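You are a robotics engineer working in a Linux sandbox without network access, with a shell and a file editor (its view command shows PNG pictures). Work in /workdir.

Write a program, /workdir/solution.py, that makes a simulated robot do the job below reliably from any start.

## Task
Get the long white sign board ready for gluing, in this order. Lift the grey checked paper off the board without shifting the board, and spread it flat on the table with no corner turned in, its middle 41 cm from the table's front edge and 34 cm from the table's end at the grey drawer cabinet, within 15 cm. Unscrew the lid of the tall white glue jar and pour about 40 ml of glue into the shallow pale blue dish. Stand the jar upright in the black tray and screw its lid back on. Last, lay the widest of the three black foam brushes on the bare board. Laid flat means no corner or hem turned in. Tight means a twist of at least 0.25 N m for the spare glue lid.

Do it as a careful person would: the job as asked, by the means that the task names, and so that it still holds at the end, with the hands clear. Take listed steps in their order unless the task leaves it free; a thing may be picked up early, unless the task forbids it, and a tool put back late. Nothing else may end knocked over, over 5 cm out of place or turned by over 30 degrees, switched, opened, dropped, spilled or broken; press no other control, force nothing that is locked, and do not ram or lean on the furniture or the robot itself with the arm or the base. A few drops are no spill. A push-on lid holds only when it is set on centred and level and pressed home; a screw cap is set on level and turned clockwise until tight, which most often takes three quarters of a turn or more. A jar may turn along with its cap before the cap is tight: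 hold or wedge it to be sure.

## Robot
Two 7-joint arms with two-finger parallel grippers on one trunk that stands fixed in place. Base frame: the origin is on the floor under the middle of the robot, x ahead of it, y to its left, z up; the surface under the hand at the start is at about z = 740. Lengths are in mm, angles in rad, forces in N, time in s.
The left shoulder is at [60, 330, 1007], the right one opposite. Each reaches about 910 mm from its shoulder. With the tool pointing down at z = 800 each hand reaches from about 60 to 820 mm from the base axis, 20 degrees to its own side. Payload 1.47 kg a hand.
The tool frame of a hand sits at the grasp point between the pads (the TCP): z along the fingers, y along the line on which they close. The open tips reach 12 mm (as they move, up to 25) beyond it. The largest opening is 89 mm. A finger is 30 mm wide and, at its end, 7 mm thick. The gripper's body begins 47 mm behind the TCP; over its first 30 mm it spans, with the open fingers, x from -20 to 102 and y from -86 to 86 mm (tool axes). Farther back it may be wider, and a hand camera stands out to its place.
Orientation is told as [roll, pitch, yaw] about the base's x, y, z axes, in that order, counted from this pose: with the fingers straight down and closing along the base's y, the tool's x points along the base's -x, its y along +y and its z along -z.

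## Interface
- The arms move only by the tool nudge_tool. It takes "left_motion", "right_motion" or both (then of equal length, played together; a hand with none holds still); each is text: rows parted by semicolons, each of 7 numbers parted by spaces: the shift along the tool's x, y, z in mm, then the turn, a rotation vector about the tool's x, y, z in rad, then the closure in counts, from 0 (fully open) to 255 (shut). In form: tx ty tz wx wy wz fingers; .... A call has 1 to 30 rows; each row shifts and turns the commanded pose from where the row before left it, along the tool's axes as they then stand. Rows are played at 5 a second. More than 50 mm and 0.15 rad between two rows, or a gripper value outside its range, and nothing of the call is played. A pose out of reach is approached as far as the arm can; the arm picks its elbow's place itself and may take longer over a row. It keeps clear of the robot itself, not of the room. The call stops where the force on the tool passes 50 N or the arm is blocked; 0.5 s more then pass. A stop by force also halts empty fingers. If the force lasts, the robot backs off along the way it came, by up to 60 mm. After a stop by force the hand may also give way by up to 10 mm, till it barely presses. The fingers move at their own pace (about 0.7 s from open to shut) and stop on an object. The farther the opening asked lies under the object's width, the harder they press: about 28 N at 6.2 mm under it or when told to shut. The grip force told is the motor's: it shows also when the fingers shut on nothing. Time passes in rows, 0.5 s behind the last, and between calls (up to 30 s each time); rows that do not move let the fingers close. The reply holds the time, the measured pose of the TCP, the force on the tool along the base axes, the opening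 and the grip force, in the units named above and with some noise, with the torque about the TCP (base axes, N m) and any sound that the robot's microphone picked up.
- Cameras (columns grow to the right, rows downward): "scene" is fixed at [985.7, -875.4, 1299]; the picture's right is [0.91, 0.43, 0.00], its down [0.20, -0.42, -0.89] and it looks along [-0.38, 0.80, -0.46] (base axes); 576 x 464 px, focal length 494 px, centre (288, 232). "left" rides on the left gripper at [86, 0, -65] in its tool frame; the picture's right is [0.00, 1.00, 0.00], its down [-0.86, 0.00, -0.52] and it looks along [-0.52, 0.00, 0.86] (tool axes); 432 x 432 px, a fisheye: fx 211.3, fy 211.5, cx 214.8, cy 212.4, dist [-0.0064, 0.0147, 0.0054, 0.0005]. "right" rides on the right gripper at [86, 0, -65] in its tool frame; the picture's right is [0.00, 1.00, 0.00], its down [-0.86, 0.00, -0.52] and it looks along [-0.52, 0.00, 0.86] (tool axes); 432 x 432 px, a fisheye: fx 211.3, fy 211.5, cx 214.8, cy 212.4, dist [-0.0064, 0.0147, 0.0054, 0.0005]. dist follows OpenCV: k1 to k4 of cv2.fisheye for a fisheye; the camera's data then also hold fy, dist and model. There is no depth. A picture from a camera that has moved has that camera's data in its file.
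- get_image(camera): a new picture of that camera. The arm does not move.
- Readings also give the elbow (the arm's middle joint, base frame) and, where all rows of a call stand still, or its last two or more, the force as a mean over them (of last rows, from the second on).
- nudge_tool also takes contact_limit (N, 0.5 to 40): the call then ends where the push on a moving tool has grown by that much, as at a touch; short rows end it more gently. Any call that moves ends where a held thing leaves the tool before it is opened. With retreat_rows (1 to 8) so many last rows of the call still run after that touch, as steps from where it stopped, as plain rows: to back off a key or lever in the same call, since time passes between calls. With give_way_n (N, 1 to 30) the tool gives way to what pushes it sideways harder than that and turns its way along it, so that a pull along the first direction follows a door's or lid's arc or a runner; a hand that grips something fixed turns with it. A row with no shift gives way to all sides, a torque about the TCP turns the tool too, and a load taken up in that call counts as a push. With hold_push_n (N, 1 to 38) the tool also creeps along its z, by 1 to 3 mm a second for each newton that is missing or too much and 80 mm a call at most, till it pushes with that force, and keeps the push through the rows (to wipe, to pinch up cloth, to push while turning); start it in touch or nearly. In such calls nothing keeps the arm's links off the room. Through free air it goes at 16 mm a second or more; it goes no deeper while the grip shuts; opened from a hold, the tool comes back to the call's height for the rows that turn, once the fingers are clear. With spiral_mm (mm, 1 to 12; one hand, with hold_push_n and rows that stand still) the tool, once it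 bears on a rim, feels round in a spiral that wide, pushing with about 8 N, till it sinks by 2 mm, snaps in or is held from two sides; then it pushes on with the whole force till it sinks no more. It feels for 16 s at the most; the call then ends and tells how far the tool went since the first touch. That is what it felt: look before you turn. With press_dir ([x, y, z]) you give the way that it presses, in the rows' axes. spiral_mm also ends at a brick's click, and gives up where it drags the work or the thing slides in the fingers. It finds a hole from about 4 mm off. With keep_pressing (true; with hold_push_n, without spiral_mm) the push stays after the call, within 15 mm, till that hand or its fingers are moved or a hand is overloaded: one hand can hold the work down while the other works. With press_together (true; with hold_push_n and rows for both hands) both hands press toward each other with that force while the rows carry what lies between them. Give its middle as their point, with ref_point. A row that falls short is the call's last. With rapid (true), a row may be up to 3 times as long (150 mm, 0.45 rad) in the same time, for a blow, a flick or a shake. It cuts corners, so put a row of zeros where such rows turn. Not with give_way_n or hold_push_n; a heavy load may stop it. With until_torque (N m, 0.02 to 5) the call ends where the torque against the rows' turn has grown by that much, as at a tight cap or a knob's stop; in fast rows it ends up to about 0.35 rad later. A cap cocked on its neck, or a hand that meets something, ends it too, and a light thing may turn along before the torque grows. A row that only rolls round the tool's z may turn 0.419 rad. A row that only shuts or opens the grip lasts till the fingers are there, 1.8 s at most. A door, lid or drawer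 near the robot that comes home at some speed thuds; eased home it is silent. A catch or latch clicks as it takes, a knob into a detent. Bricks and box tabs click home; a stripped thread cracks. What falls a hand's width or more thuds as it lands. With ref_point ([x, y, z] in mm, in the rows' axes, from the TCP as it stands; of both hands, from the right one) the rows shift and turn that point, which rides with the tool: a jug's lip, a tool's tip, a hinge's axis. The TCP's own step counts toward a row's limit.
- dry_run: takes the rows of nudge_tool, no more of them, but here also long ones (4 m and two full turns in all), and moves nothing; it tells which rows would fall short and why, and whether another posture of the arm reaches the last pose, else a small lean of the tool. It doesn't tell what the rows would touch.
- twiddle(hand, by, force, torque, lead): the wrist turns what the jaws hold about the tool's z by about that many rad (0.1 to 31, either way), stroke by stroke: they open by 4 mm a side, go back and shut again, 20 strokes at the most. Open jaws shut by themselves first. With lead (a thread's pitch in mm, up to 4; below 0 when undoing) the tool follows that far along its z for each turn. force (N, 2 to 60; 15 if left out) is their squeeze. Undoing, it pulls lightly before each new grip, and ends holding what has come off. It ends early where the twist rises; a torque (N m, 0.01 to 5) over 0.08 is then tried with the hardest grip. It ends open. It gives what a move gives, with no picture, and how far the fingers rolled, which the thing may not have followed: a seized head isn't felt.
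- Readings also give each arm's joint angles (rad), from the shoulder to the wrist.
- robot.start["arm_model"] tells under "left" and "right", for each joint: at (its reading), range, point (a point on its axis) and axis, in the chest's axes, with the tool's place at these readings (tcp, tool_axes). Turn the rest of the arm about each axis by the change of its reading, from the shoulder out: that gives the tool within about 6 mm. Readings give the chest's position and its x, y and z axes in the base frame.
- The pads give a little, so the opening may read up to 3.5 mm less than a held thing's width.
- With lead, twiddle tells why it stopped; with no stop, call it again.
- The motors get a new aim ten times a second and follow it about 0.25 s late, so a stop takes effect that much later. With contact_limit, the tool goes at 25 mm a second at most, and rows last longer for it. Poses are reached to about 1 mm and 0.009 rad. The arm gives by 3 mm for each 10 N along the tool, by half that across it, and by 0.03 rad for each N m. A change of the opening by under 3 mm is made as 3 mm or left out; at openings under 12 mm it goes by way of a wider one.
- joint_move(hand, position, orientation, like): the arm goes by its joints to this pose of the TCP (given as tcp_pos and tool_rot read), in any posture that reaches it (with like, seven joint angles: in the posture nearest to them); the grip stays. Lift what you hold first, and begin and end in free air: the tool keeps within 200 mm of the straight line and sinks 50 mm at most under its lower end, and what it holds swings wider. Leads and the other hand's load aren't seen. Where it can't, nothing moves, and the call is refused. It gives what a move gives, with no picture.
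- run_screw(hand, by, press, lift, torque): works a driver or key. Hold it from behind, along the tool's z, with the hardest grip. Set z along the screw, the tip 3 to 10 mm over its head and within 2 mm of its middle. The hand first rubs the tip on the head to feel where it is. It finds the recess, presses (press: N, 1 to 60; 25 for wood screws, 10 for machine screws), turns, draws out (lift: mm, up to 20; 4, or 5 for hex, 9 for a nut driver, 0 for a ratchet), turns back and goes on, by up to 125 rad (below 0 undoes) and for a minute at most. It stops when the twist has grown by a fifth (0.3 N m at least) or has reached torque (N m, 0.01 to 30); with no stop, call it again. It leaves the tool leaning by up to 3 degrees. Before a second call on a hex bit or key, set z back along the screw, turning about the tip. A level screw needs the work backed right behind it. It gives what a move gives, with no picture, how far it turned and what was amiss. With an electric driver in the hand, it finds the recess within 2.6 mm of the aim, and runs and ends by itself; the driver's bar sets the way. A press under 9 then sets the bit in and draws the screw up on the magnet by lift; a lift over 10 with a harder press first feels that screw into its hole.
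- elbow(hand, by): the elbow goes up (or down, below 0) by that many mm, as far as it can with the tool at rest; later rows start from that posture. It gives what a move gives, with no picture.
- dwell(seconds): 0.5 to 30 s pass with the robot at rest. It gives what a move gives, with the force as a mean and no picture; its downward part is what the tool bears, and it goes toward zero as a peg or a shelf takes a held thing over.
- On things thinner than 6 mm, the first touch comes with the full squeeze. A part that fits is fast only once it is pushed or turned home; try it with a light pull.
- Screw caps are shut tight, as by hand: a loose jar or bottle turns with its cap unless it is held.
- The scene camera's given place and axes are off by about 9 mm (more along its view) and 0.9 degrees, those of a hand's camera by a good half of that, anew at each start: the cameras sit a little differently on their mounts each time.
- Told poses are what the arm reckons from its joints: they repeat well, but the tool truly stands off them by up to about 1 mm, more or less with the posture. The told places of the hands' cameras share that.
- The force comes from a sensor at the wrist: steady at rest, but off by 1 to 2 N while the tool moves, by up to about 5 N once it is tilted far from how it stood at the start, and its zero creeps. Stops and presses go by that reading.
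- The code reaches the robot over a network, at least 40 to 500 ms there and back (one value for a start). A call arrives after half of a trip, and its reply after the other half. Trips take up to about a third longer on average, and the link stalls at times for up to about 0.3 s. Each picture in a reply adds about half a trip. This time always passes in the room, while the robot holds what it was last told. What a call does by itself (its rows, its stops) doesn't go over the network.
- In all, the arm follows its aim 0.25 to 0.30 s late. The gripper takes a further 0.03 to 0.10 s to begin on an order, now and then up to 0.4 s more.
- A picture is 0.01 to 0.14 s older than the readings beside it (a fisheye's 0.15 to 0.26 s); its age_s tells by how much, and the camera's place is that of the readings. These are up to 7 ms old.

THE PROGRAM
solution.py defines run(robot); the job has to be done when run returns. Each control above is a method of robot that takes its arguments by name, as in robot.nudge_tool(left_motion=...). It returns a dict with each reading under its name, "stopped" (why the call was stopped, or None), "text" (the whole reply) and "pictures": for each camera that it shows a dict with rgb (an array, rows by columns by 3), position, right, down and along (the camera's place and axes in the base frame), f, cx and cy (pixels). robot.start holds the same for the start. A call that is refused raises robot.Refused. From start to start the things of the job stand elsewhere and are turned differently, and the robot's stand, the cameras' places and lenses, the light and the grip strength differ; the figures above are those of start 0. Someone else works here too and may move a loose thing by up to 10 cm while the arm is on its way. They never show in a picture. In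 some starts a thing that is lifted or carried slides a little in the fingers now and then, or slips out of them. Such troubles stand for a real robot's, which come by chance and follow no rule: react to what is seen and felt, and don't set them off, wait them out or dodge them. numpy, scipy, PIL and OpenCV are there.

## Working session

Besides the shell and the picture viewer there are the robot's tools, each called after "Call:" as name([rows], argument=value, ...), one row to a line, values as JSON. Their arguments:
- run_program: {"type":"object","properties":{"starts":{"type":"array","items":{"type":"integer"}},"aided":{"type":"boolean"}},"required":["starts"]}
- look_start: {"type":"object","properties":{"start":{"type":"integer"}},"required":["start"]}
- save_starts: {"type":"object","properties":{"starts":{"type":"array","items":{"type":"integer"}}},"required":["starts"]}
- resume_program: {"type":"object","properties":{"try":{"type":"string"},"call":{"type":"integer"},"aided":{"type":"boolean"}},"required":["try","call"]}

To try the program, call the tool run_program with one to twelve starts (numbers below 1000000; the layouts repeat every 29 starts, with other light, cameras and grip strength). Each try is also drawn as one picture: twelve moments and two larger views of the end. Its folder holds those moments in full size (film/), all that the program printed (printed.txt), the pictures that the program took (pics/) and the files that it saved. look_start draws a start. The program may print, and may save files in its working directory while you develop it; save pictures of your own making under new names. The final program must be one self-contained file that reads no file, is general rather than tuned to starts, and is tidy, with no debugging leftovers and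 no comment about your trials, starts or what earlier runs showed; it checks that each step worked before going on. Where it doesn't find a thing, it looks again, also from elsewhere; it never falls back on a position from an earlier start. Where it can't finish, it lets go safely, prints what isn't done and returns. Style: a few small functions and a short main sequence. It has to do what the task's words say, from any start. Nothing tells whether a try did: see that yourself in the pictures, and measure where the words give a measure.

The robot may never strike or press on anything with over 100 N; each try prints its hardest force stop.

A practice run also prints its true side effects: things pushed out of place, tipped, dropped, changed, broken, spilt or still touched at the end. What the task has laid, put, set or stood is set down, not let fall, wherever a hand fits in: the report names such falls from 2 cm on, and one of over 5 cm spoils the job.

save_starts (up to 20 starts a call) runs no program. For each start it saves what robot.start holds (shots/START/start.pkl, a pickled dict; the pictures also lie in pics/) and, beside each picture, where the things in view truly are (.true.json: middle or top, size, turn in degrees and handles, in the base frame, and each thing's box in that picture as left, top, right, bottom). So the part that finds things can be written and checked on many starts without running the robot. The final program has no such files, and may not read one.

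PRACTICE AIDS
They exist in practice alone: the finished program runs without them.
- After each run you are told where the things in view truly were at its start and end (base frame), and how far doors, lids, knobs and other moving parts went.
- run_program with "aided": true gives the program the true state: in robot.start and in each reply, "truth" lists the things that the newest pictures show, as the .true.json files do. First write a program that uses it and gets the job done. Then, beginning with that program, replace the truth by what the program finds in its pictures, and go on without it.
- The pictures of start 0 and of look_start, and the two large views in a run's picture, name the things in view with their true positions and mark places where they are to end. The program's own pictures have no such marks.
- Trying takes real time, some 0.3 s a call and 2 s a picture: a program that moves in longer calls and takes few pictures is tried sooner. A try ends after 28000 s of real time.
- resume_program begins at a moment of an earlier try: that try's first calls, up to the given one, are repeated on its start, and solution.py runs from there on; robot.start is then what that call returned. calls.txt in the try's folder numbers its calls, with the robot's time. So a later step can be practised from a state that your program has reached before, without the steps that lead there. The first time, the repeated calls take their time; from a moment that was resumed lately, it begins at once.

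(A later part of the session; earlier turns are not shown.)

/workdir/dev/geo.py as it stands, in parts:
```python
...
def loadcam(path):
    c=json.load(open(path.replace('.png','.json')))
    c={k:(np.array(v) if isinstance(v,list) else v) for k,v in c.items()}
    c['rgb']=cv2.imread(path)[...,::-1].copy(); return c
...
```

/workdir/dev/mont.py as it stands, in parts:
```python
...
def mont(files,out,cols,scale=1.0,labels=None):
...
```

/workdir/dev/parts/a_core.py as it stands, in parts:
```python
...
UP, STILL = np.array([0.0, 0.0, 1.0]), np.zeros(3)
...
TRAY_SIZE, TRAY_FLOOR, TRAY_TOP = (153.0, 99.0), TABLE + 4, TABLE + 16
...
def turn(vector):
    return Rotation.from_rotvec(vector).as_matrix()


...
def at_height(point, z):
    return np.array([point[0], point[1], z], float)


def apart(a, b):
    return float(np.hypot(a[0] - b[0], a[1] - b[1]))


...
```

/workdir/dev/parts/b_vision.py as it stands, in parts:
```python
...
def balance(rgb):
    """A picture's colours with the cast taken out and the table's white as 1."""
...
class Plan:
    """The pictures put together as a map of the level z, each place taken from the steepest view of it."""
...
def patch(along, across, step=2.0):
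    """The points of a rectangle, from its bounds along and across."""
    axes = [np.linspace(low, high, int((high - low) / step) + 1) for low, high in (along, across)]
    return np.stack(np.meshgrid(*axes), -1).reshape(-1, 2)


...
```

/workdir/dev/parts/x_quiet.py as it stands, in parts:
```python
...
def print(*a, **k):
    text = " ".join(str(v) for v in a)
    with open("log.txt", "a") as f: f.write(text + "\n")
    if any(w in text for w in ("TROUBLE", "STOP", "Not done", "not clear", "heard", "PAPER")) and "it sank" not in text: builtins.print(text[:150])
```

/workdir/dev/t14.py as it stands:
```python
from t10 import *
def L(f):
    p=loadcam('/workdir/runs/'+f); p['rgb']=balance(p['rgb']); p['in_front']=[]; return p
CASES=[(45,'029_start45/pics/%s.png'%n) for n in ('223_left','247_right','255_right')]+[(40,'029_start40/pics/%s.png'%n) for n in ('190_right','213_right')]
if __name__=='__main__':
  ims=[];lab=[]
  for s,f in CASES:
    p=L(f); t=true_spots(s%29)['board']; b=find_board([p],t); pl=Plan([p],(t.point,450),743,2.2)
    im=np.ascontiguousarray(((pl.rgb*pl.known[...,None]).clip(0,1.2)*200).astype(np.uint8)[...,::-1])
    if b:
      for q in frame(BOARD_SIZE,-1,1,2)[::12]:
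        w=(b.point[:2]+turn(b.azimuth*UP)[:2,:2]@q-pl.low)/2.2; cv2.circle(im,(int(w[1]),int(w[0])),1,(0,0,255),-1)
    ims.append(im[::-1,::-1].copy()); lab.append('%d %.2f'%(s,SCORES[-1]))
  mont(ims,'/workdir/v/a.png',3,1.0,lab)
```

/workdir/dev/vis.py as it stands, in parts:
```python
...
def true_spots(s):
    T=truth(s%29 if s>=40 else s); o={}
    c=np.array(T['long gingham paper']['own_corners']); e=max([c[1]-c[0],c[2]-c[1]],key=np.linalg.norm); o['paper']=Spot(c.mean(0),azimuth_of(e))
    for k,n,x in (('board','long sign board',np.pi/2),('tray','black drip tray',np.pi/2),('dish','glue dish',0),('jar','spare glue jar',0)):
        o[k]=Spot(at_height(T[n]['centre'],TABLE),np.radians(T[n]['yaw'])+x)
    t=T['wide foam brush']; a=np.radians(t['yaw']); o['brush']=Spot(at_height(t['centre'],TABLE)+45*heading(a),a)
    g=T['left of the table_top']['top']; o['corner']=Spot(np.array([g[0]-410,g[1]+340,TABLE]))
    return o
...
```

Call:
run_program(starts=[58,59,61,62,63,64,65,66,67,68], aided=true)

```text
start 58: the program ran to its end; ended at 410 s after 188 calls; force stops 0; side effects: none; picture: runs/055_start58/film.png
truly, at the start (base frame, mm): long gingham paper middle [736.0, -118.0, 745.0], its own corners [[588.0, -60.0, 745.0], [605.0, -209.0, 745.0], [884.0, -177.0, 745.0], [867.0, -28.0, 745.0]], 100% lying open; left of the table top [635.0, 170.0, 740.0], turned -90.0 degrees; spare glue jar middle [439.0, -299.0, 788.0], turned 153.0 degrees; glue dish middle [480.0, -60.0, 757.0], turned -90.0 degrees; black drip tray top [342.0, -46.0, 743.0], turned -17.0 degrees; wide foam brush middle [422.0, -481.0, 746.0], turned 18.0 degrees; long sign board middle [822.0, -104.0, 742.0], turned -80.0 degrees; spare glue lid middle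 [439.0, -299.0, 832.0], turned 153.0 degrees; wide foam brush head middle [497.0, -457.0, 747.0]; house-shaped wooden box middle [643.0, -439.0, 758.0], turned -130.0 degrees; red house plaque middle [639.0, -443.0, 749.0], turned -130.0 degrees; black drip tray middle [342.0, -47.0, 748.0], turned -17.0 degrees; black candle holder middle [737.0, -430.0, 799.0], turned -90.0 degrees; masking tape roll middle [818.0, -411.0, 849.0], turned -55.0 degrees; round foam dauber head middle [802.0, -422.0, 804.0]; short foam dauber head middle [817.0, -392.0, 793.0]
truly, at the end (base frame, mm): long gingham paper middle [617.0, 168.0, 744.0], its own corners [[684.0, 309.0, 742.0], [535.0, 296.0, 741.0], [544.0, 33.0, 740.0], [694.0, 33.0, 740.0]], 100% lying open; left of the table top [635.0, 170.0, 740.0], turned -90.0 degrees; spare glue jar middle [339.0, -48.0, 792.0], turned 130.0 degrees; glue dish middle [480.0, -60.0, 757.0], turned -90.0 degrees; black drip tray top [342.0, -46.0, 743.0], turned -17.0 degrees; wide foam brush middle [724.0, -119.0, 751.0], turned 10.0 degrees; long sign board middle [823.0, -104.0, 742.0], turned -80.0 degrees
   PAPER 1.0 top 760.0 [276 150 263 150] [742. 741. 740. 740.]

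start 59: the program ran to its end; ended at 531 s after 243 calls; force stops 0; side effects: spare glue jar/cap on the floor; picture: runs/055_start59/film.png
truly, at the start (base frame, mm): long gingham paper middle [1006.0, -165.0, 745.0], its own corners [[1144.0, -244.0, 745.0], [1148.0, -94.0, 745.0], [868.0, -86.0, 745.0], [864.0, -236.0, 745.0]], 100% lying open; left of the table top [635.0, 120.0, 740.0], turned -90.0 degrees; spare glue jar middle [379.0, -195.0, 788.0], turned 172.0 degrees; glue dish middle [480.0, -110.0, 757.0], turned -90.0 degrees; black drip tray top [262.0, -320.0, 743.0], turned -2.0 degrees; wide foam brush middle [320.0, -523.0, 746.0], turned -168.0 degrees; long sign board middle [919.0, -167.0, 742.0], turned 92.0 degrees; spare glue lid middle [379.0, -195.0, 832.0], turned 172.0 degrees; black drip tray middle [262.0, -321.0, 748.0], turned -2.0 degrees; house-shaped wooden box middle [643.0, -489.0, 758.0], turned -130.0 degrees; red house plaque middle [639.0, -493.0, 749.0], turned -130.0 degrees; wide foam brush head middle [243.0, -540.0, 747.0]; black candle holder middle [737.0, -480.0, 799.0], turned -90.0 degrees; blue rag middle [589.0, 366.0, 743.0], its own corners [[507.0, 436.0, 743.0], [519.0, 289.0, 743.0], [665.0, 297.0, 746.0], [654.0, 444.0, 743.0]], 100% lying open
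truly, at the end (base frame, mm): long gingham paper middle [630.0, 144.0, 744.0], its own corners [[773.0, 76.0, 740.0], [765.0, 226.0, 740.0], [486.0, 206.0, 745.0], [493.0, 69.0, 746.0]], 100% lying open; left of the table top [635.0, 120.0, 740.0], turned -90.0 degrees; spare glue jar middle [264.0, -321.0, 792.0], turned 160.0 degrees; glue dish middle [480.0, -110.0, 757.0], turned -90.0 degrees; black drip tray top [262.0, -320.0, 743.0], turned -2.0 degrees; wide foam brush middle [320.0, -523.0, 746.0], turned -168.0 degrees; long sign board middle [919.0, -167.0, 742.0], turned 92.0 degrees; wide foam brush head middle [243.0, -540.0, 747.0]; black drip tray middle [262.0, -321.0, 748.0], turned -2.0 degrees
   PAPER 1.0 top 757.0 [280 150 280 137] [740. 740. 745. 746.]
   call 113 joint_move STOP stopped (left hand): the held thing left the tool; the commanded pose is now the measured one
   call 113 heard thud
 267.1 #113 TROUBLE stand_jar the lid slipped out of the fingers
 353.8 #155 TROUBLE screw_on it found no way there; nothing moved
 376.2 #166 TROUBLE screw_on it found no way there; nothing moved
 399.5 #177 TROUBLE screw_on it found no way there; nothing moved
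 441.1 #197 TROUBLE screw_on the left hand fell short
   call 198 joint_move STOP stopped (left hand): the held thing left the tool; the commanded pose is now the measured one
   call 198 heard thud
 444.9 #198 TROUBLE screw_on the lid slipped out of the fingers
   call 199 heard thud, thud
 500.2 #228 TROUBLE screw_on the lid is not where it was
 526.4 #239 TROUBLE screw_on the lid is not where it was
Not done (the lid is not where it was): screw the lid on, lay the brush on the board.

start 61: the program ran to its end; ended at 386 s after 205 calls; force stops 0; side effects: none; picture: runs/055_start61/film.png
truly, at the start (base frame, mm): long gingham paper middle [1015.0, -273.0, 745.0], its own corners [[1162.0, -334.0, 745.0], [1148.0, -185.0, 745.0], [869.0, -211.0, 745.0], [883.0, -360.0, 745.0]], 100% lying open; left of the table top [635.0, 70.0, 740.0], turned -90.0 degrees; spare glue jar middle [309.0, -142.0, 788.0], turned -96.0 degrees; glue dish middle [480.0, -160.0, 757.0], turned -90.0 degrees; black drip tray top [310.0, -270.0, 743.0], turned 0.0 degrees; wide foam brush middle [395.0, -385.0, 746.0], turned -71.0 degrees; long sign board middle [929.0, -285.0, 742.0], turned 99.0 degrees; spare glue lid middle [309.0, -142.0, 832.0], turned -96.0 degrees; black drip tray middle [310.0, -272.0, 748.0], turned 0.0 degrees; wide foam brush head middle [421.0, -460.0, 747.0]; blue rag middle [589.0, 316.0, 743.0], its own corners [[507.0, 386.0, 743.0], [519.0, 239.0, 743.0], [665.0, 247.0, 746.0], [654.0, 394.0, 743.0]], 100% lying open
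truly, at the end (base frame, mm): long gingham paper middle [611.0, 92.0, 744.0], its own corners [[750.0, 16.0, 740.0], [750.0, 166.0, 740.0], [471.0, 162.0, 745.0], [470.0, 23.0, 743.0]], 100% lying open; left of the table top [635.0, 70.0, 740.0], turned -90.0 degrees; spare glue jar middle [311.0, -269.0, 792.0], turned -98.0 degrees; glue dish middle [480.0, -160.0, 757.0], turned -90.0 degrees; black drip tray top [310.0, -271.0, 743.0], turned 0.0 degrees; wide foam brush middle [762.0, -308.0, 751.0], turned 5.0 degrees; long sign board middle [929.0, -285.0, 742.0], turned 99.0 degrees; spare glue lid middle [311.0, -269.0, 836.0], turned -94.0 degrees; house-shaped wooden box middle [643.0, -539.0, 758.0], turned -130.0 degrees; red house plaque middle [639.0, -543.0, 749.0], turned -130.0 degrees; black drip tray middle [310.0, -272.0, 748.0], turned 0.0 degrees
   PAPER 1.0 top 759.0 [280 150 279 139] [740. 740. 745. 743.]

start 62: the program ran to its end; ended at 404 s after 200 calls; force stops 0; side effects: none; picture: runs/055_start62/film.png
truly, at the start (base frame, mm): long gingham paper middle [759.0, -92.0, 745.0], its own corners [[679.0, 46.0, 745.0], [601.0, -82.0, 745.0], [840.0, -229.0, 745.0], [918.0, -101.0, 745.0]], 100% lying open; left of the table top [635.0, 170.0, 740.0], turned -90.0 degrees; spare glue jar middle [464.0, -221.0, 788.0], turned -168.0 degrees; glue dish middle [480.0, -60.0, 757.0], turned -90.0 degrees; black drip tray top [314.0, -247.0, 743.0], turned 169.0 degrees; wide foam brush middle [434.0, -456.0, 746.0], turned 107.0 degrees; long sign board middle [836.0, -133.0, 742.0], turned -118.0 degrees; spare glue lid middle [464.0, -221.0, 832.0], turned -168.0 degrees; wide foam brush head middle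 [411.0, -380.0, 747.0]; house-shaped wooden box middle [643.0, -439.0, 758.0], turned -130.0 degrees; red house plaque middle [639.0, -443.0, 749.0], turned -130.0 degrees; black drip tray middle [314.0, -246.0, 748.0], turned 169.0 degrees; black candle holder middle [737.0, -430.0, 799.0], turned -90.0 degrees; masking tape roll middle [818.0, -412.0, 849.0], turned -55.0 degrees; round foam dauber head middle [802.0, -422.0, 804.0]; short foam dauber head middle [817.0, -392.0, 793.0]
truly, at the end (base frame, mm): long gingham paper middle [627.0, 180.0, 743.0], its own corners [[686.0, 324.0, 740.0], [538.0, 302.0, 741.0], [559.0, 44.0, 740.0], [709.0, 48.0, 741.0]], 99% lying open; left of the table top [635.0, 170.0, 740.0], turned -90.0 degrees; spare glue jar middle [315.0, -241.0, 792.0], turned -170.0 degrees; glue dish middle [480.0, -60.0, 757.0], turned -90.0 degrees; black drip tray top [314.0, -247.0, 743.0], turned 169.0 degrees; wide foam brush middle [691.0, -49.0, 751.0], turned -30.0 degrees; long sign board middle [836.0, -133.0, 742.0], turned -118.0 degrees; spare glue lid middle [315.0, -241.0, 836.0], turned -159.0 degrees
   PAPER 0.99 top 760.0 [277 150 259 150] [740. 741. 740. 741.]

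start 63: the program ran to its end; ended at 427 s after 198 calls; force stops 0; side effects: none; picture: runs/055_start63/film.png
truly, at the start (base frame, mm): long gingham paper middle [959.0, -229.0, 745.0], its own corners [[1098.0, -307.0, 745.0], [1101.0, -157.0, 745.0], [821.0, -152.0, 745.0], [818.0, -302.0, 745.0]], 100% lying open; left of the table top [685.0, 120.0, 740.0], turned -90.0 degrees; spare glue jar middle [455.0, -218.0, 788.0], turned 2.0 degrees; glue dish middle [530.0, -110.0, 757.0], turned -90.0 degrees; black drip tray top [357.0, -173.0, 743.0], turned 2.0 degrees; wide foam brush middle [397.0, -421.0, 746.0], turned -23.0 degrees; long sign board middle [872.0, -232.0, 742.0], turned 92.0 degrees; wide foam brush head middle [470.0, -452.0, 747.0]; spare glue lid middle [455.0, -218.0, 832.0], turned 2.0 degrees; house-shaped wooden box middle [693.0, -489.0, 758.0], turned -130.0 degrees; red house plaque middle [689.0, -493.0, 749.0], turned -130.0 degrees; black drip tray middle [357.0, -175.0, 748.0], turned 2.0 degrees; black candle holder middle [787.0, -480.0, 799.0], turned -90.0 degrees; blue rag middle [639.0, 366.0, 743.0], its own corners [[557.0, 436.0, 743.0], [569.0, 289.0, 743.0], [715.0, 297.0, 746.0], [704.0, 444.0, 743.0]], 100% lying open; masking tape roll middle [868.0, -462.0, 849.0], turned -55.0 degrees; round foam dauber head middle [852.0, -472.0, 804.0]
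truly, at the end (base frame, mm): long gingham paper middle [684.0, 139.0, 745.0], its own corners [[829.0, 76.0, 740.0], [816.0, 225.0, 740.0], [539.0, 194.0, 745.0], [550.0, 61.0, 740.0]], 100% lying open; left of the table top [685.0, 120.0, 740.0], turned -90.0 degrees; spare glue jar middle [358.0, -172.0, 792.0], turned -22.0 degrees; glue dish middle [530.0, -110.0, 757.0], turned -90.0 degrees; black drip tray top [358.0, -173.0, 743.0], turned 2.0 degrees; wide foam brush middle [768.0, -235.0, 751.0], turned 2.0 degrees; long sign board middle [872.0, -232.0, 742.0], turned 92.0 degrees
   PAPER 1.0 top 762.0 [279 150 279 133] [740. 740. 745. 740.]

start 64: the program ran to its end; ended at 390 s after 198 calls; force stops 0; side effects: none; picture: runs/055_start64/film.png
truly, at the start (base frame, mm): long gingham paper middle [830.0, 181.0, 745.0], its own corners [[688.0, 253.0, 745.0], [692.0, 103.0, 745.0], [972.0, 110.0, 745.0], [968.0, 260.0, 745.0]], 100% lying open; left of the table top [635.0, 470.0, 740.0], turned -90.0 degrees; spare glue jar middle [425.0, -94.0, 788.0], turned 165.0 degrees; glue dish middle [480.0, 240.0, 757.0], turned -90.0 degrees; black drip tray top [336.0, 238.0, 743.0], turned -6.0 degrees; wide foam brush middle [359.0, 1.0, 746.0], turned -151.0 degrees; long sign board middle [917.0, 188.0, 742.0], turned -85.0 degrees; spare glue lid middle [425.0, -94.0, 832.0], turned 165.0 degrees; black drip tray middle [336.0, 237.0, 748.0], turned -6.0 degrees; wide foam brush head middle [290.0, -38.0, 747.0]; house-shaped wooden box middle [643.0, -139.0, 758.0], turned -130.0 degrees; red house plaque middle [639.0, -143.0, 749.0], turned -130.0 degrees; black candle holder middle [737.0, -130.0, 799.0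], turned -90.0 degrees; masking tape roll middle [818.0, -111.0, 849.0], turned -55.0 degrees
truly, at the end (base frame, mm): long gingham paper middle [626.0, 473.0, 746.0], its own corners [[483.0, 535.0, 742.0], [488.0, 401.0, 741.0], [767.0, 403.0, 740.0], [762.0, 553.0, 740.0]], 99% lying open; left of the table top [635.0, 470.0, 740.0], turned -90.0 degrees; spare glue jar middle [338.0, 236.0, 792.0], turned -166.0 degrees; glue dish middle [480.0, 240.0, 757.0], turned -90.0 degrees; black drip tray top [336.0, 238.0, 743.0], turned -6.0 degrees; wide foam brush middle [750.0, 171.0, 751.0], turned 5.0 degrees; long sign board middle [917.0, 188.0, 742.0], turned -85.0 degrees; spare glue lid middle [338.0, 236.0, 836.0], turned -172.0 degrees; blue rag middle [589.0, 716.0, 743.0], its own corners [[507.0, 786.0, 743.0], [519.0, 639.0, 743.0], [665.0, 647.0, 746.0], [654.0, 794.0, 743.0]], 100% lying open
   PAPER 0.99 top 764.0 [280 134 279 150] [742. 741. 740. 740.]

start 65: the program ran to its end; ended at 425 s after 198 calls; force stops 0; side effects: none; picture: runs/055_start65/film.png
truly, at the start (base frame, mm): long gingham paper middle [850.0, 338.0, 745.0], its own corners [[721.0, 430.0, 745.0], [702.0, 281.0, 745.0], [979.0, 245.0, 745.0], [999.0, 394.0, 745.0]], 100% lying open; left of the table top [635.0, 570.0, 740.0], turned -90.0 degrees; spare glue jar middle [431.0, 123.0, 788.0], turned 77.0 degrees; glue dish middle [480.0, 340.0, 757.0], turned -90.0 degrees; black drip tray top [310.0, 204.0, 743.0], turned 179.0 degrees; wide foam brush middle [361.0, -14.0, 746.0], turned -170.0 degrees; long sign board middle [937.0, 331.0, 742.0], turned -94.0 degrees; spare glue lid middle [431.0, 123.0, 832.0], turned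 77.0 degrees; house-shaped wooden box middle [643.0, -39.0, 758.0], turned -130.0 degrees; red house plaque middle [639.0, -43.0, 749.0], turned -130.0 degrees; wide foam brush head middle [284.0, -28.0, 747.0]; black candle holder middle [737.0, -30.0, 799.0], turned -90.0 degrees; black drip tray middle [310.0, 205.0, 748.0], turned 179.0 degrees; masking tape roll middle [818.0, -12.0, 849.0], turned -55.0 degrees; round foam dauber head middle [802.0, -22.0, 804.0]; short foam dauber head middle [817.0, 8.0, 793.0]
truly, at the end (base frame, mm): long gingham paper middle [624.0, 592.0, 745.0], its own corners [[476.0, 641.0, 744.0], [493.0, 506.0, 743.0], [772.0, 535.0, 740.0], [752.0, 684.0, 740.0]], 100% lying open; left of the table top [635.0, 570.0, 740.0], turned -90.0 degrees; spare glue jar middle [310.0, 214.0, 792.0], turned 87.0 degrees; glue dish middle [480.0, 340.0, 757.0], turned -90.0 degrees; black drip tray top [310.0, 204.0, 743.0], turned 179.0 degrees; wide foam brush middle [771.0, 344.0, 751.0], turned -5.0 degrees; long sign board middle [938.0, 331.0, 742.0], turned -94.0 degrees; spare glue lid middle [310.0, 214.0, 836.0], turned 96.0 degrees
truly, parts that move: glue stick in the gun slides from 0 (shut) to 48 (open) mm: 0 at the start, 0 to 0 on the way, 0 at the end
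   PAPER 1.0 top 761.0 [279 136 281 150] [744. 743. 740. 740.]

start 66: the program ran to its end; ended at 412 s after 214 calls; force stops 0; side effects: none; picture: runs/055_start66/film.png
truly, at the start (base frame, mm): long gingham paper middle [790.0, -241.0, 745.0], its own corners [[637.0, -199.0, 745.0], [670.0, -345.0, 745.0], [943.0, -284.0, 745.0], [910.0, -138.0, 745.0]], 100% lying open; left of the table top [635.0, 120.0, 740.0], turned -90.0 degrees; spare glue jar middle [286.0, -401.0, 788.0], turned 132.0 degrees; glue dish middle [480.0, -110.0, 757.0], turned -90.0 degrees; black drip tray top [368.0, -261.0, 743.0], turned 172.0 degrees; wide foam brush middle [372.0, -425.0, 746.0], turned -106.0 degrees; long sign board middle [874.0, -218.0, 742.0], turned -74.0 degrees; spare glue lid middle [286.0, -401.0, 832.0], turned 132.0 degrees; wide foam brush head middle [351.0, -501.0, 747.0]; black drip tray middle [368.0, -260.0, 748.0], turned 172.0 degrees; house-shaped wooden box middle [643.0, -489.0, 758.0], turned -130.0 degrees; red house plaque middle [639.0, -493.0, 749.0], turned -130.0 degrees
truly, at the end (base frame, mm): long gingham paper middle [639.0, 130.0, 745.0], its own corners [[494.0, 189.0, 741.0], [503.0, 53.0, 741.0], [783.0, 64.0, 740.0], [773.0, 214.0, 740.0]], 100% lying open; left of the table top [635.0, 120.0, 740.0], turned -90.0 degrees; spare glue jar middle [368.0, -264.0, 792.0], turned 132.0 degrees; glue dish middle [480.0, -110.0, 757.0], turned -90.0 degrees; black drip tray top [368.0, -261.0, 743.0], turned 172.0 degrees; wide foam brush middle [839.0, -229.0, 751.0], turned 16.0 degrees; long sign board middle [875.0, -218.0, 742.0], turned -74.0 degrees; spare glue lid middle [368.0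, -264.0, 836.0], turned 142.0 degrees
  53.5 #23 TROUBLE move_paper the paper did not come along
   PAPER 1.0 top 760.0 [280 136 280 150] [741. 741. 740. 740.]

start 67: the program ran to its end; ended at 459 s after 244 calls; force stops 0; side effects: black tray tipped; spare glue jar tipped; black tray was pushed out of place; picture: runs/055_start67/film.png
truly, at the start (base frame, mm): long gingham paper middle [943.0, -105.0, 745.0], its own corners [[1086.0, -175.0, 745.0], [1080.0, -25.0, 745.0], [800.0, -36.0, 745.0], [806.0, -186.0, 745.0]], 100% lying open; left of the table top [685.0, 170.0, 740.0], turned -90.0 degrees; spare glue jar middle [504.0, -180.0, 788.0], turned 81.0 degrees; glue dish middle [530.0, -60.0, 757.0], turned -90.0 degrees; black drip tray top [341.0, -62.0, 743.0], turned 81.0 degrees; wide foam brush middle [416.0, -233.0, 746.0], turned 112.0 degrees; long sign board middle [856.0, -113.0, 742.0], turned 96.0 degrees; spare glue lid middle [504.0, -180.0, 832.0], turned 81.0 degrees; wide foam brush head middle [386.0, -160.0, 747.0]; black drip tray middle [342.0, -62.0, 748.0], turned 81.0 degrees
truly, at the end (base frame, mm): long gingham paper middle [691.0, 188.0, 744.0], its own corners [[832.0, 116.0, 740.0], [828.0, 266.0, 740.0], [548.0, 255.0, 742.0], [552.0, 115.0, 741.0]], 100% lying open; left of the table top [685.0, 170.0, 740.0], turned -90.0 degrees; spare glue jar middle [391.0, -63.0, 767.0], turned -22.0 degrees; glue dish middle [530.0, -60.0, 757.0], turned -90.0 degrees; black drip tray top [522.0, -129.0, 789.0], turned 87.0 degrees; wide foam brush middle [689.0, -123.0, 751.0], turned 6.0 degrees; long sign board middle [857.0, -113.0, 742.0], turned 96.0 degrees
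   PAPER 1.0 top 757.0 [280 150 280 140] [740. 740. 742. 741.]
   call 67 joint_move STOP stopped (left hand): the held thing left the tool; the commanded pose is now the measured one
   call 67 heard thud
 157.3 #67 TROUBLE pour the lid slipped out of the fingers
 254.7 #134 TROUBLE screw_on the views of the lid do not agree

start 68: the program ran to its end; ended at 428 s after 198 calls; force stops 0; side effects: none; picture: runs/055_start68/film.png
truly, at the start (base frame, mm): long gingham paper middle [761.0, -142.0, 745.0], its own corners [[632.0, -49.0, 745.0], [612.0, -198.0, 745.0], [890.0, -235.0, 745.0], [910.0, -86.0, 745.0]], 100% lying open; left of the table top [635.0, 170.0, 740.0], turned -90.0 degrees; spare glue jar middle [447.0, -239.0, 788.0], turned 57.0 degrees; glue dish middle [480.0, -60.0, 757.0], turned -90.0 degrees; black drip tray top [307.0, -20.0, 743.0], turned -180.0 degrees; wide foam brush middle [299.0, -450.0, 746.0], turned -52.0 degrees; long sign board middle [848.0, -149.0, 742.0], turned -94.0 degrees; spare glue lid middle [447.0, -239.0, 832.0], turned 57.0 degrees; black drip tray middle [307.0, -19.0, 748.0], turned -180.0 degrees; wide foam brush head middle [347.0, -512.0, 747.0]; house-shaped wooden box middle [643.0, -439.0, 758.0], turned -130.0 degrees; red house plaque middle [639.0, -443.0, 749.0], turned -130.0 degrees
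truly, at the end (base frame, mm): long gingham paper middle [633.0, 166.0, 743.0], its own corners [[710.0, 302.0, 740.0], [560.0, 302.0, 740.0], [551.0, 35.0, 740.0], [700.0, 25.0, 740.0]], 99% lying open; left of the table top [635.0, 170.0, 740.0], turned -90.0 degrees; spare glue jar middle [308.0, -20.0, 792.0], turned 44.0 degrees; glue dish middle [480.0, -60.0, 757.0], turned -90.0 degrees; black drip tray top [307.0, -20.0, 743.0], turned -180.0 degrees; wide foam brush middle [677.0, -135.0, 755.0], turned -10.0 degrees; long sign board middle [848.0, -148.0, 743.0], turned -94.0 degrees
   PAPER 0.99 top 757.0 [277 150 267 149] [740. 740. 740. 740.]
```

```bash
cd /workdir/runs; tail -n +9 055_start59/log.txt | grep -v puddle | cut -c1-260; echo; tail -n +9 055_start67/log.txt | grep -v puddle | cut -c1-260
```

```text
      saw jar(+0.3 -0.1) 1.13
 177.1 #65 pull 7 49.7 [-0.36  0.18 -0.38] 853.0
      saw dish(-2.9 -2.0) 0.82
   call 113 joint_move STOP stopped (left hand): the held thing left the tool; the commanded pose is now the measured one
   call 113 heard thud
   call 113 joint_move MOVED spare glue lid [ 401.  390. 1034.] -> [456. 316. 754.] tilt 5 in hand [ 0.  0. 16.] -> [-29. -26. 301.]
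 267.1 #113 TROUBLE stand_jar the lid slipped out of the fingers
   call 114 nudge_tool MOVED spare glue lid [456. 316. 754.] -> [454. 318. 747.] tilt 0 in hand [-29. -26. 301.] -> [-28. -21. 309.]
      saw tray(+1.4 +0.2) 0.83 lid(+0.3 +0.5) 0.87 lid(+1.2 +0.6) 1.00 lid(+1.1 +0.5) 1.08 lid(+0.6 +1.1) 1.08
 320.5 #139 calibrated [-1.37  1.92  5.78] [0.] lid(+0.4 +0.3)
 337.2 #147 hold plan right 0.53 1.3 [0. 0. 0.]
      saw jar(+0.5 +0.4) 0.88 jar(+0.4 +0.4) 0.89 jar(+0.3 -0.5) 0.93
 349.4 #154 calibrated [-2.27  2.21  6.  ] [0.] jar(+1.1 -0.2)
   call 155 joint_move MOVED spare glue lid [ 262. -321.  954.] -> [ 401.  390. 1038.] tilt 0 in hand [-1. -0. 16.] -> [ 0.  1. 12.]
 353.8 #155 TROUBLE screw_on it found no way there; nothing moved
      saw jar(+0.7 +3.2) 0.74
 356.5 #157 hold plan right 0.39 1.5 [0. 0. 0.]
   call 159 joint_move MOVED spare glue lid [ 401.  390. 1038.] -> [ 301. -238.  960.] tilt 0 in hand [ 0.  1. 12.] -> [ 0. -0. 10.]
      saw jar(+0.9 -0.3) 0.90 jar(+1.0 -0.2) 0.92 jar(+1.1 -0.3) 0.89
 371.8 #165 calibrated [-2.03  2.27  5.35] [0.] jar(+1.1 -0.2)
   call 166 joint_move MOVED spare glue lid [ 263. -318.  960.] -> [ 401.  390. 1052.] tilt 1 in hand [-0. -0.  9.] -> [-0.  0. -2.]
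 376.2 #166 TROUBLE screw_on it found no way there; nothing moved
      saw jar(+0.9 +3.1) 0.99
 379.3 #168 hold plan right 0.35 1.1 [0. 0. 0.]
      saw jar(+1.2 +0.2) 0.87 jar(+1.1 -0.5) 0.90 jar(+1.3 -0.1) 0.93
 395.1 #176 calibrated [-2.28  2.53  6.63] [0.13] jar(+1.0 +0.1)
   call 177 joint_move MOVED spare glue lid [ 265. -318.  973.] -> [ 401.  390. 1056.] tilt 0 in hand [ 0.  0. -3.] -> [ 0.  0. -6.]
 399.5 #177 TROUBLE screw_on it found no way there; nothing moved
      saw jar(+0.8 +3.4) 0.70
 402.2 #179 hold plan right 0.33 1.5 [0. 0. 0.]
      saw jar(+1.2 -0.1) 0.89 jar(+1.2 +0.3) 0.93 jar(+0.6 +0.4) 0.88
 416.0 #187 calibrated [-2.07  1.84  6.05] [0.05] jar(+0.7 -0.3)
 441.1 #197 TROUBLE screw_on the left hand fell short
   call 198 joint_move STOP stopped (left hand): the held thing left the tool; the commanded pose is now the measured one
   call 198 heard thud
 444.9 #198 TROUBLE screw_on the lid slipped out of the fingers
   call 199 heard thud, thud
      saw lid:NONE 0.31 lid:NONE 0.26 lid:NONE 0.30
 491.6 #224 survey [0.55] lid(+229.4 +157.0)
      saw lid:NONE 0.37
 500.2 #228 TROUBLE screw_on the lid is not where it was
      saw lid:NONE 0.48 lid(+235.9 +152.4) 0.56 lid:NONE 0.43
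 526.4 #239 TROUBLE screw_on the lid is not where it was
Not done (the lid is not where it was): screw the lid on, lay the brush on the board.

      saw jar(+0.9 +1.5) 1.06
 118.1 #56 pull 1 49.6 [-2.4  -0.12 -1.97] 849.0
 131.3 #59 pull 4 50.5 [-2.21 -0.88 -2.42] 849.8
 140.1 #61 pull 6 49.9 [-2.54 -0.22 -1.85] 850.5
 144.5 #62 pull 7 50.8 [-1.57 -0.41 -0.36] 852.5
   call 67 joint_move STOP stopped (left hand): the held thing left the tool; the commanded pose is now the measured one
   call 67 heard thud
   call 67 joint_move MOVED spare glue lid [ 400.  433. 1034.] -> [530. 309. 747.] tilt 0 in hand [-0.  0. 15.] -> [  6.  -0. 293.]
 157.3 #67 TROUBLE pour the lid slipped out of the fingers
      saw dish(+3.3 -4.3) 0.88
      saw tray(+4.8 -0.5) 0.82 lid(+0.9 +1.0) 1.06 lid(+2.5 +0.4) 1.04 lid(-0.5 +1.6) 1.03 lid(+0.7 +1.1) 1.03
 254.7 #134 TROUBLE screw_on the views of the lid do not agree
      saw lid(+1.8 +1.3) 1.04 lid(+1.9 +0.8) 1.05 lid(+0.4 +1.1) 1.02 lid(+0.7 +1.3) 1.03
 266.6 #145 calibrated [10.12 -0.5   1.51] [1.07] lid(+0.3 +0.8)
      saw jar(-1.8 +5.0) 0.75
 283.0 #154 hold plan right 0.65 1.7 [0. 0. 0.]
      saw jar(+0.9 +2.0) 0.95 jar(+1.6 +2.8) 0.91 jar(+0.2 +1.1) 0.87
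 292.9 #161 calibrated [ 7.3  -0.22  3.62] [0.27] jar(+2.1 +0.6)
      saw jar(+1.7 +2.4) 0.61
 321.3 #181 on the rim 8.1 [-0.47 -0.1   8.  ]
      true spare glue lid [350.0, -60.0, 847.0] -68.0 0 [840.0, 855.0]
      true spare glue jar [349.0, -62.0, 792.0] 70.0 0 [744.0, 840.0]
   call 182 nudge_tool STOP stopped in row 3 (left hand): it sank and bears again, or is held from two sides; the commanded pose is now the measured one
 325.4 #182 lid set 8.1 [-1.87 -0.9  -0.6 ]
 376.6 #203 screw 6.27 855.8 50.8 [ 0.01 -0.08  0.5 ]
      true spare glue lid [350.0, -61.0, 836.0] -68.0 0 [828.0, 843.0]
   call 226 nudge_tool MOVED wide foam brush [ 416. -233.  746.] -> [ 413. -233.  745.] tilt 4 in hand [-41.   1.  14.] -> [-40.  -1.  16.]
   call 227 nudge_tool MOVED spare glue jar [350. -61. 792.] -> [378. -12. 774.] tilt 100 in hand [149.   8.  25.] -> [135.  48. 173.]
   call 227 nudge_tool MOVED wide foam brush [ 413. -233.  745.] -> [ 415. -228.  881.] tilt 15 in hand [-40.  -1.  16.] -> [-38.  -0.   9.]
   call 227 nudge_tool MOVED black drip tray [344. -63. 748.] -> [347. -73. 785.] tilt 55 in hand [136.   2.  67.] -> [ 96.  -4. 150.]
   call 227 nudge_tool MOVED spare glue lid [350. -61. 836.] -> [395.  28. 766.] tilt 100 in hand [161.   8. -18.] -> [162.  79. 190.]
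   call 228 nudge_tool MOVED spare glue jar [378. -12. 774.] -> [386. -55. 777.] tilt 105 in hand [135.  48. 173.] -> [ 75.  38. 224.]
   call 228 nudge_tool MOVED wide foam brush [ 415. -228.  881.] -> [ 414. -224.  957.] tilt 32 in hand [-38.  -0.   9.] -> [-32.   0.   3.]
   call 228 nudge_tool MOVED black drip tray [347. -73. 785.] -> [ 358. -115.  804.] tilt 79 in hand [ 96.  -4. 150.] -> [ 41. -11. 185.]
   call 228 nudge_tool MOVED spare glue lid [395.  28. 766.] -> [403. -16. 766.] tilt 104 in hand [162.  79. 190.] -> [100.  69. 243.]
   call 229 joint_move MOVED spare glue jar [386. -55. 777.] -> [391. -63. 767.] tilt 90 in hand [ 75.  38. 224.] -> [-370.  -91.   98.]
   call 229 joint_move MOVED black drip tray [ 358. -115.  804.] -> [ 524. -124.  789.] tilt 90 in hand [ 41. -11. 185.] -> [-243.  -16.  114.]
   call 231 nudge_tool MOVED wide foam brush [ 694. -124.  824.] -> [ 691. -123.  779.] tilt 22 in hand [-32.   1.   2.] -> [-35.  -0.   6.]
   call 232 nudge_tool MOVED wide foam brush [ 691. -123.  779.] -> [ 689. -123.  751.] tilt 7 in hand [-35.  -0.   6.] -> [-40.  -0.  15.]
   call 232 nudge_tool MOVED spare glue lid [403. -16. 766.] -> [406. -22. 767.] tilt 90 in hand [100.  69. 243.] -> [-294. -131.  -79.]
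      saw board(+2.1 +7.3) 0.98 brush(-2.6 +10.6) 0.96 brush(-5.7 +6.3) 0.97
 437.6 #232 brush down 9.9 [-0.75 -0.05  1.64]
```

```bash
cd /workdir/dev; cat > t18.py <<'E'
from t14 import *
fs=[f for f in sorted(glob.glob('/workdir/runs/055_start67/pics/*.png')) if 'right' in f or 'left' in f]
ims=[]
for f in fs[-4:-2]+fs[2:3]:
    p=loadcam(f); p['rgb']=balance(p['rgb']); p['in_front']=[]
    pl=Plan([p],(np.array([385.,-150,0]),150),750,0.75); ims.append(np.ascontiguousarray((((pl.rgb*pl.known[...,None]).clip(0,1.2)**0.6)*215).astype(np.uint8)[::-1,::-1,::-1]))
mont(ims,'/workdir/v/a.png',3,1.0,[os.path.basename(f) for f in fs[-4:-2]+fs[2:3]])
def box(p,sp,size): return np.linalg.norm((np.abs((turn(-sp.azimuth*UP)@(p-sp.point))[:2])-np.array(size)/2).clip(0))
for s in range(29):
    t=true_spots(s); b=t['brush']; R=turn(b.azimuth*UP)[:2,:2]
    head=patch((0,65),(-25,25),3)@R.T+b.point[:2]; han=patch((-100,0),(-5,5),3)@R.T+b.point[:2]
    g=lambda P:(min(box(at_height(q,740),t['tray'],TRAY_SIZE) for q in P),min(apart(q,t['dish'].point)-52.5 for q in P),min(apart(q,t['jar'].point)-28 for q in P))
    a=np.array([g(head),g(han)]).round()
    if a.min()<25: print(s,'head tray/dish/jar',a[0],'handle',a[1])
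E
python3 t18.py; grep -n "joint_move" /workdir/runs/055_start59/calls.txt | sed -n '20,32p' | cut -c1-100
```

```text
2 head tray/dish/jar [292. 321.  19.] handle [358. 389.  84.]
3 head tray/dish/jar [ 91. 211. 275.] handle [ 13. 145. 175.]
9 head tray/dish/jar [ 1. 93. 54.] handle [ 67. 128.  68.]
12 head tray/dish/jar [  2. 148. 104.] handle [ 43.  97. 131.]
17 head tray/dish/jar [65. 94. 65.] handle [ 23.  55. 129.]
115:115 272.3 s joint_move
117:117 278.1 s joint_move
126:126 297.3 s joint_move
129:129 306.4 s joint_move
130:130 308.7 s joint_move
134:134 314.5 s joint_move
140:140 323.0 s joint_move
148:148 341.1 s joint_move
155:155 353.8 s joint_move
156:156 356.5 s joint_move
158:158 360.2 s joint_move
159:159 363.5 s joint_move
166:166 376.2 s joint_move
```

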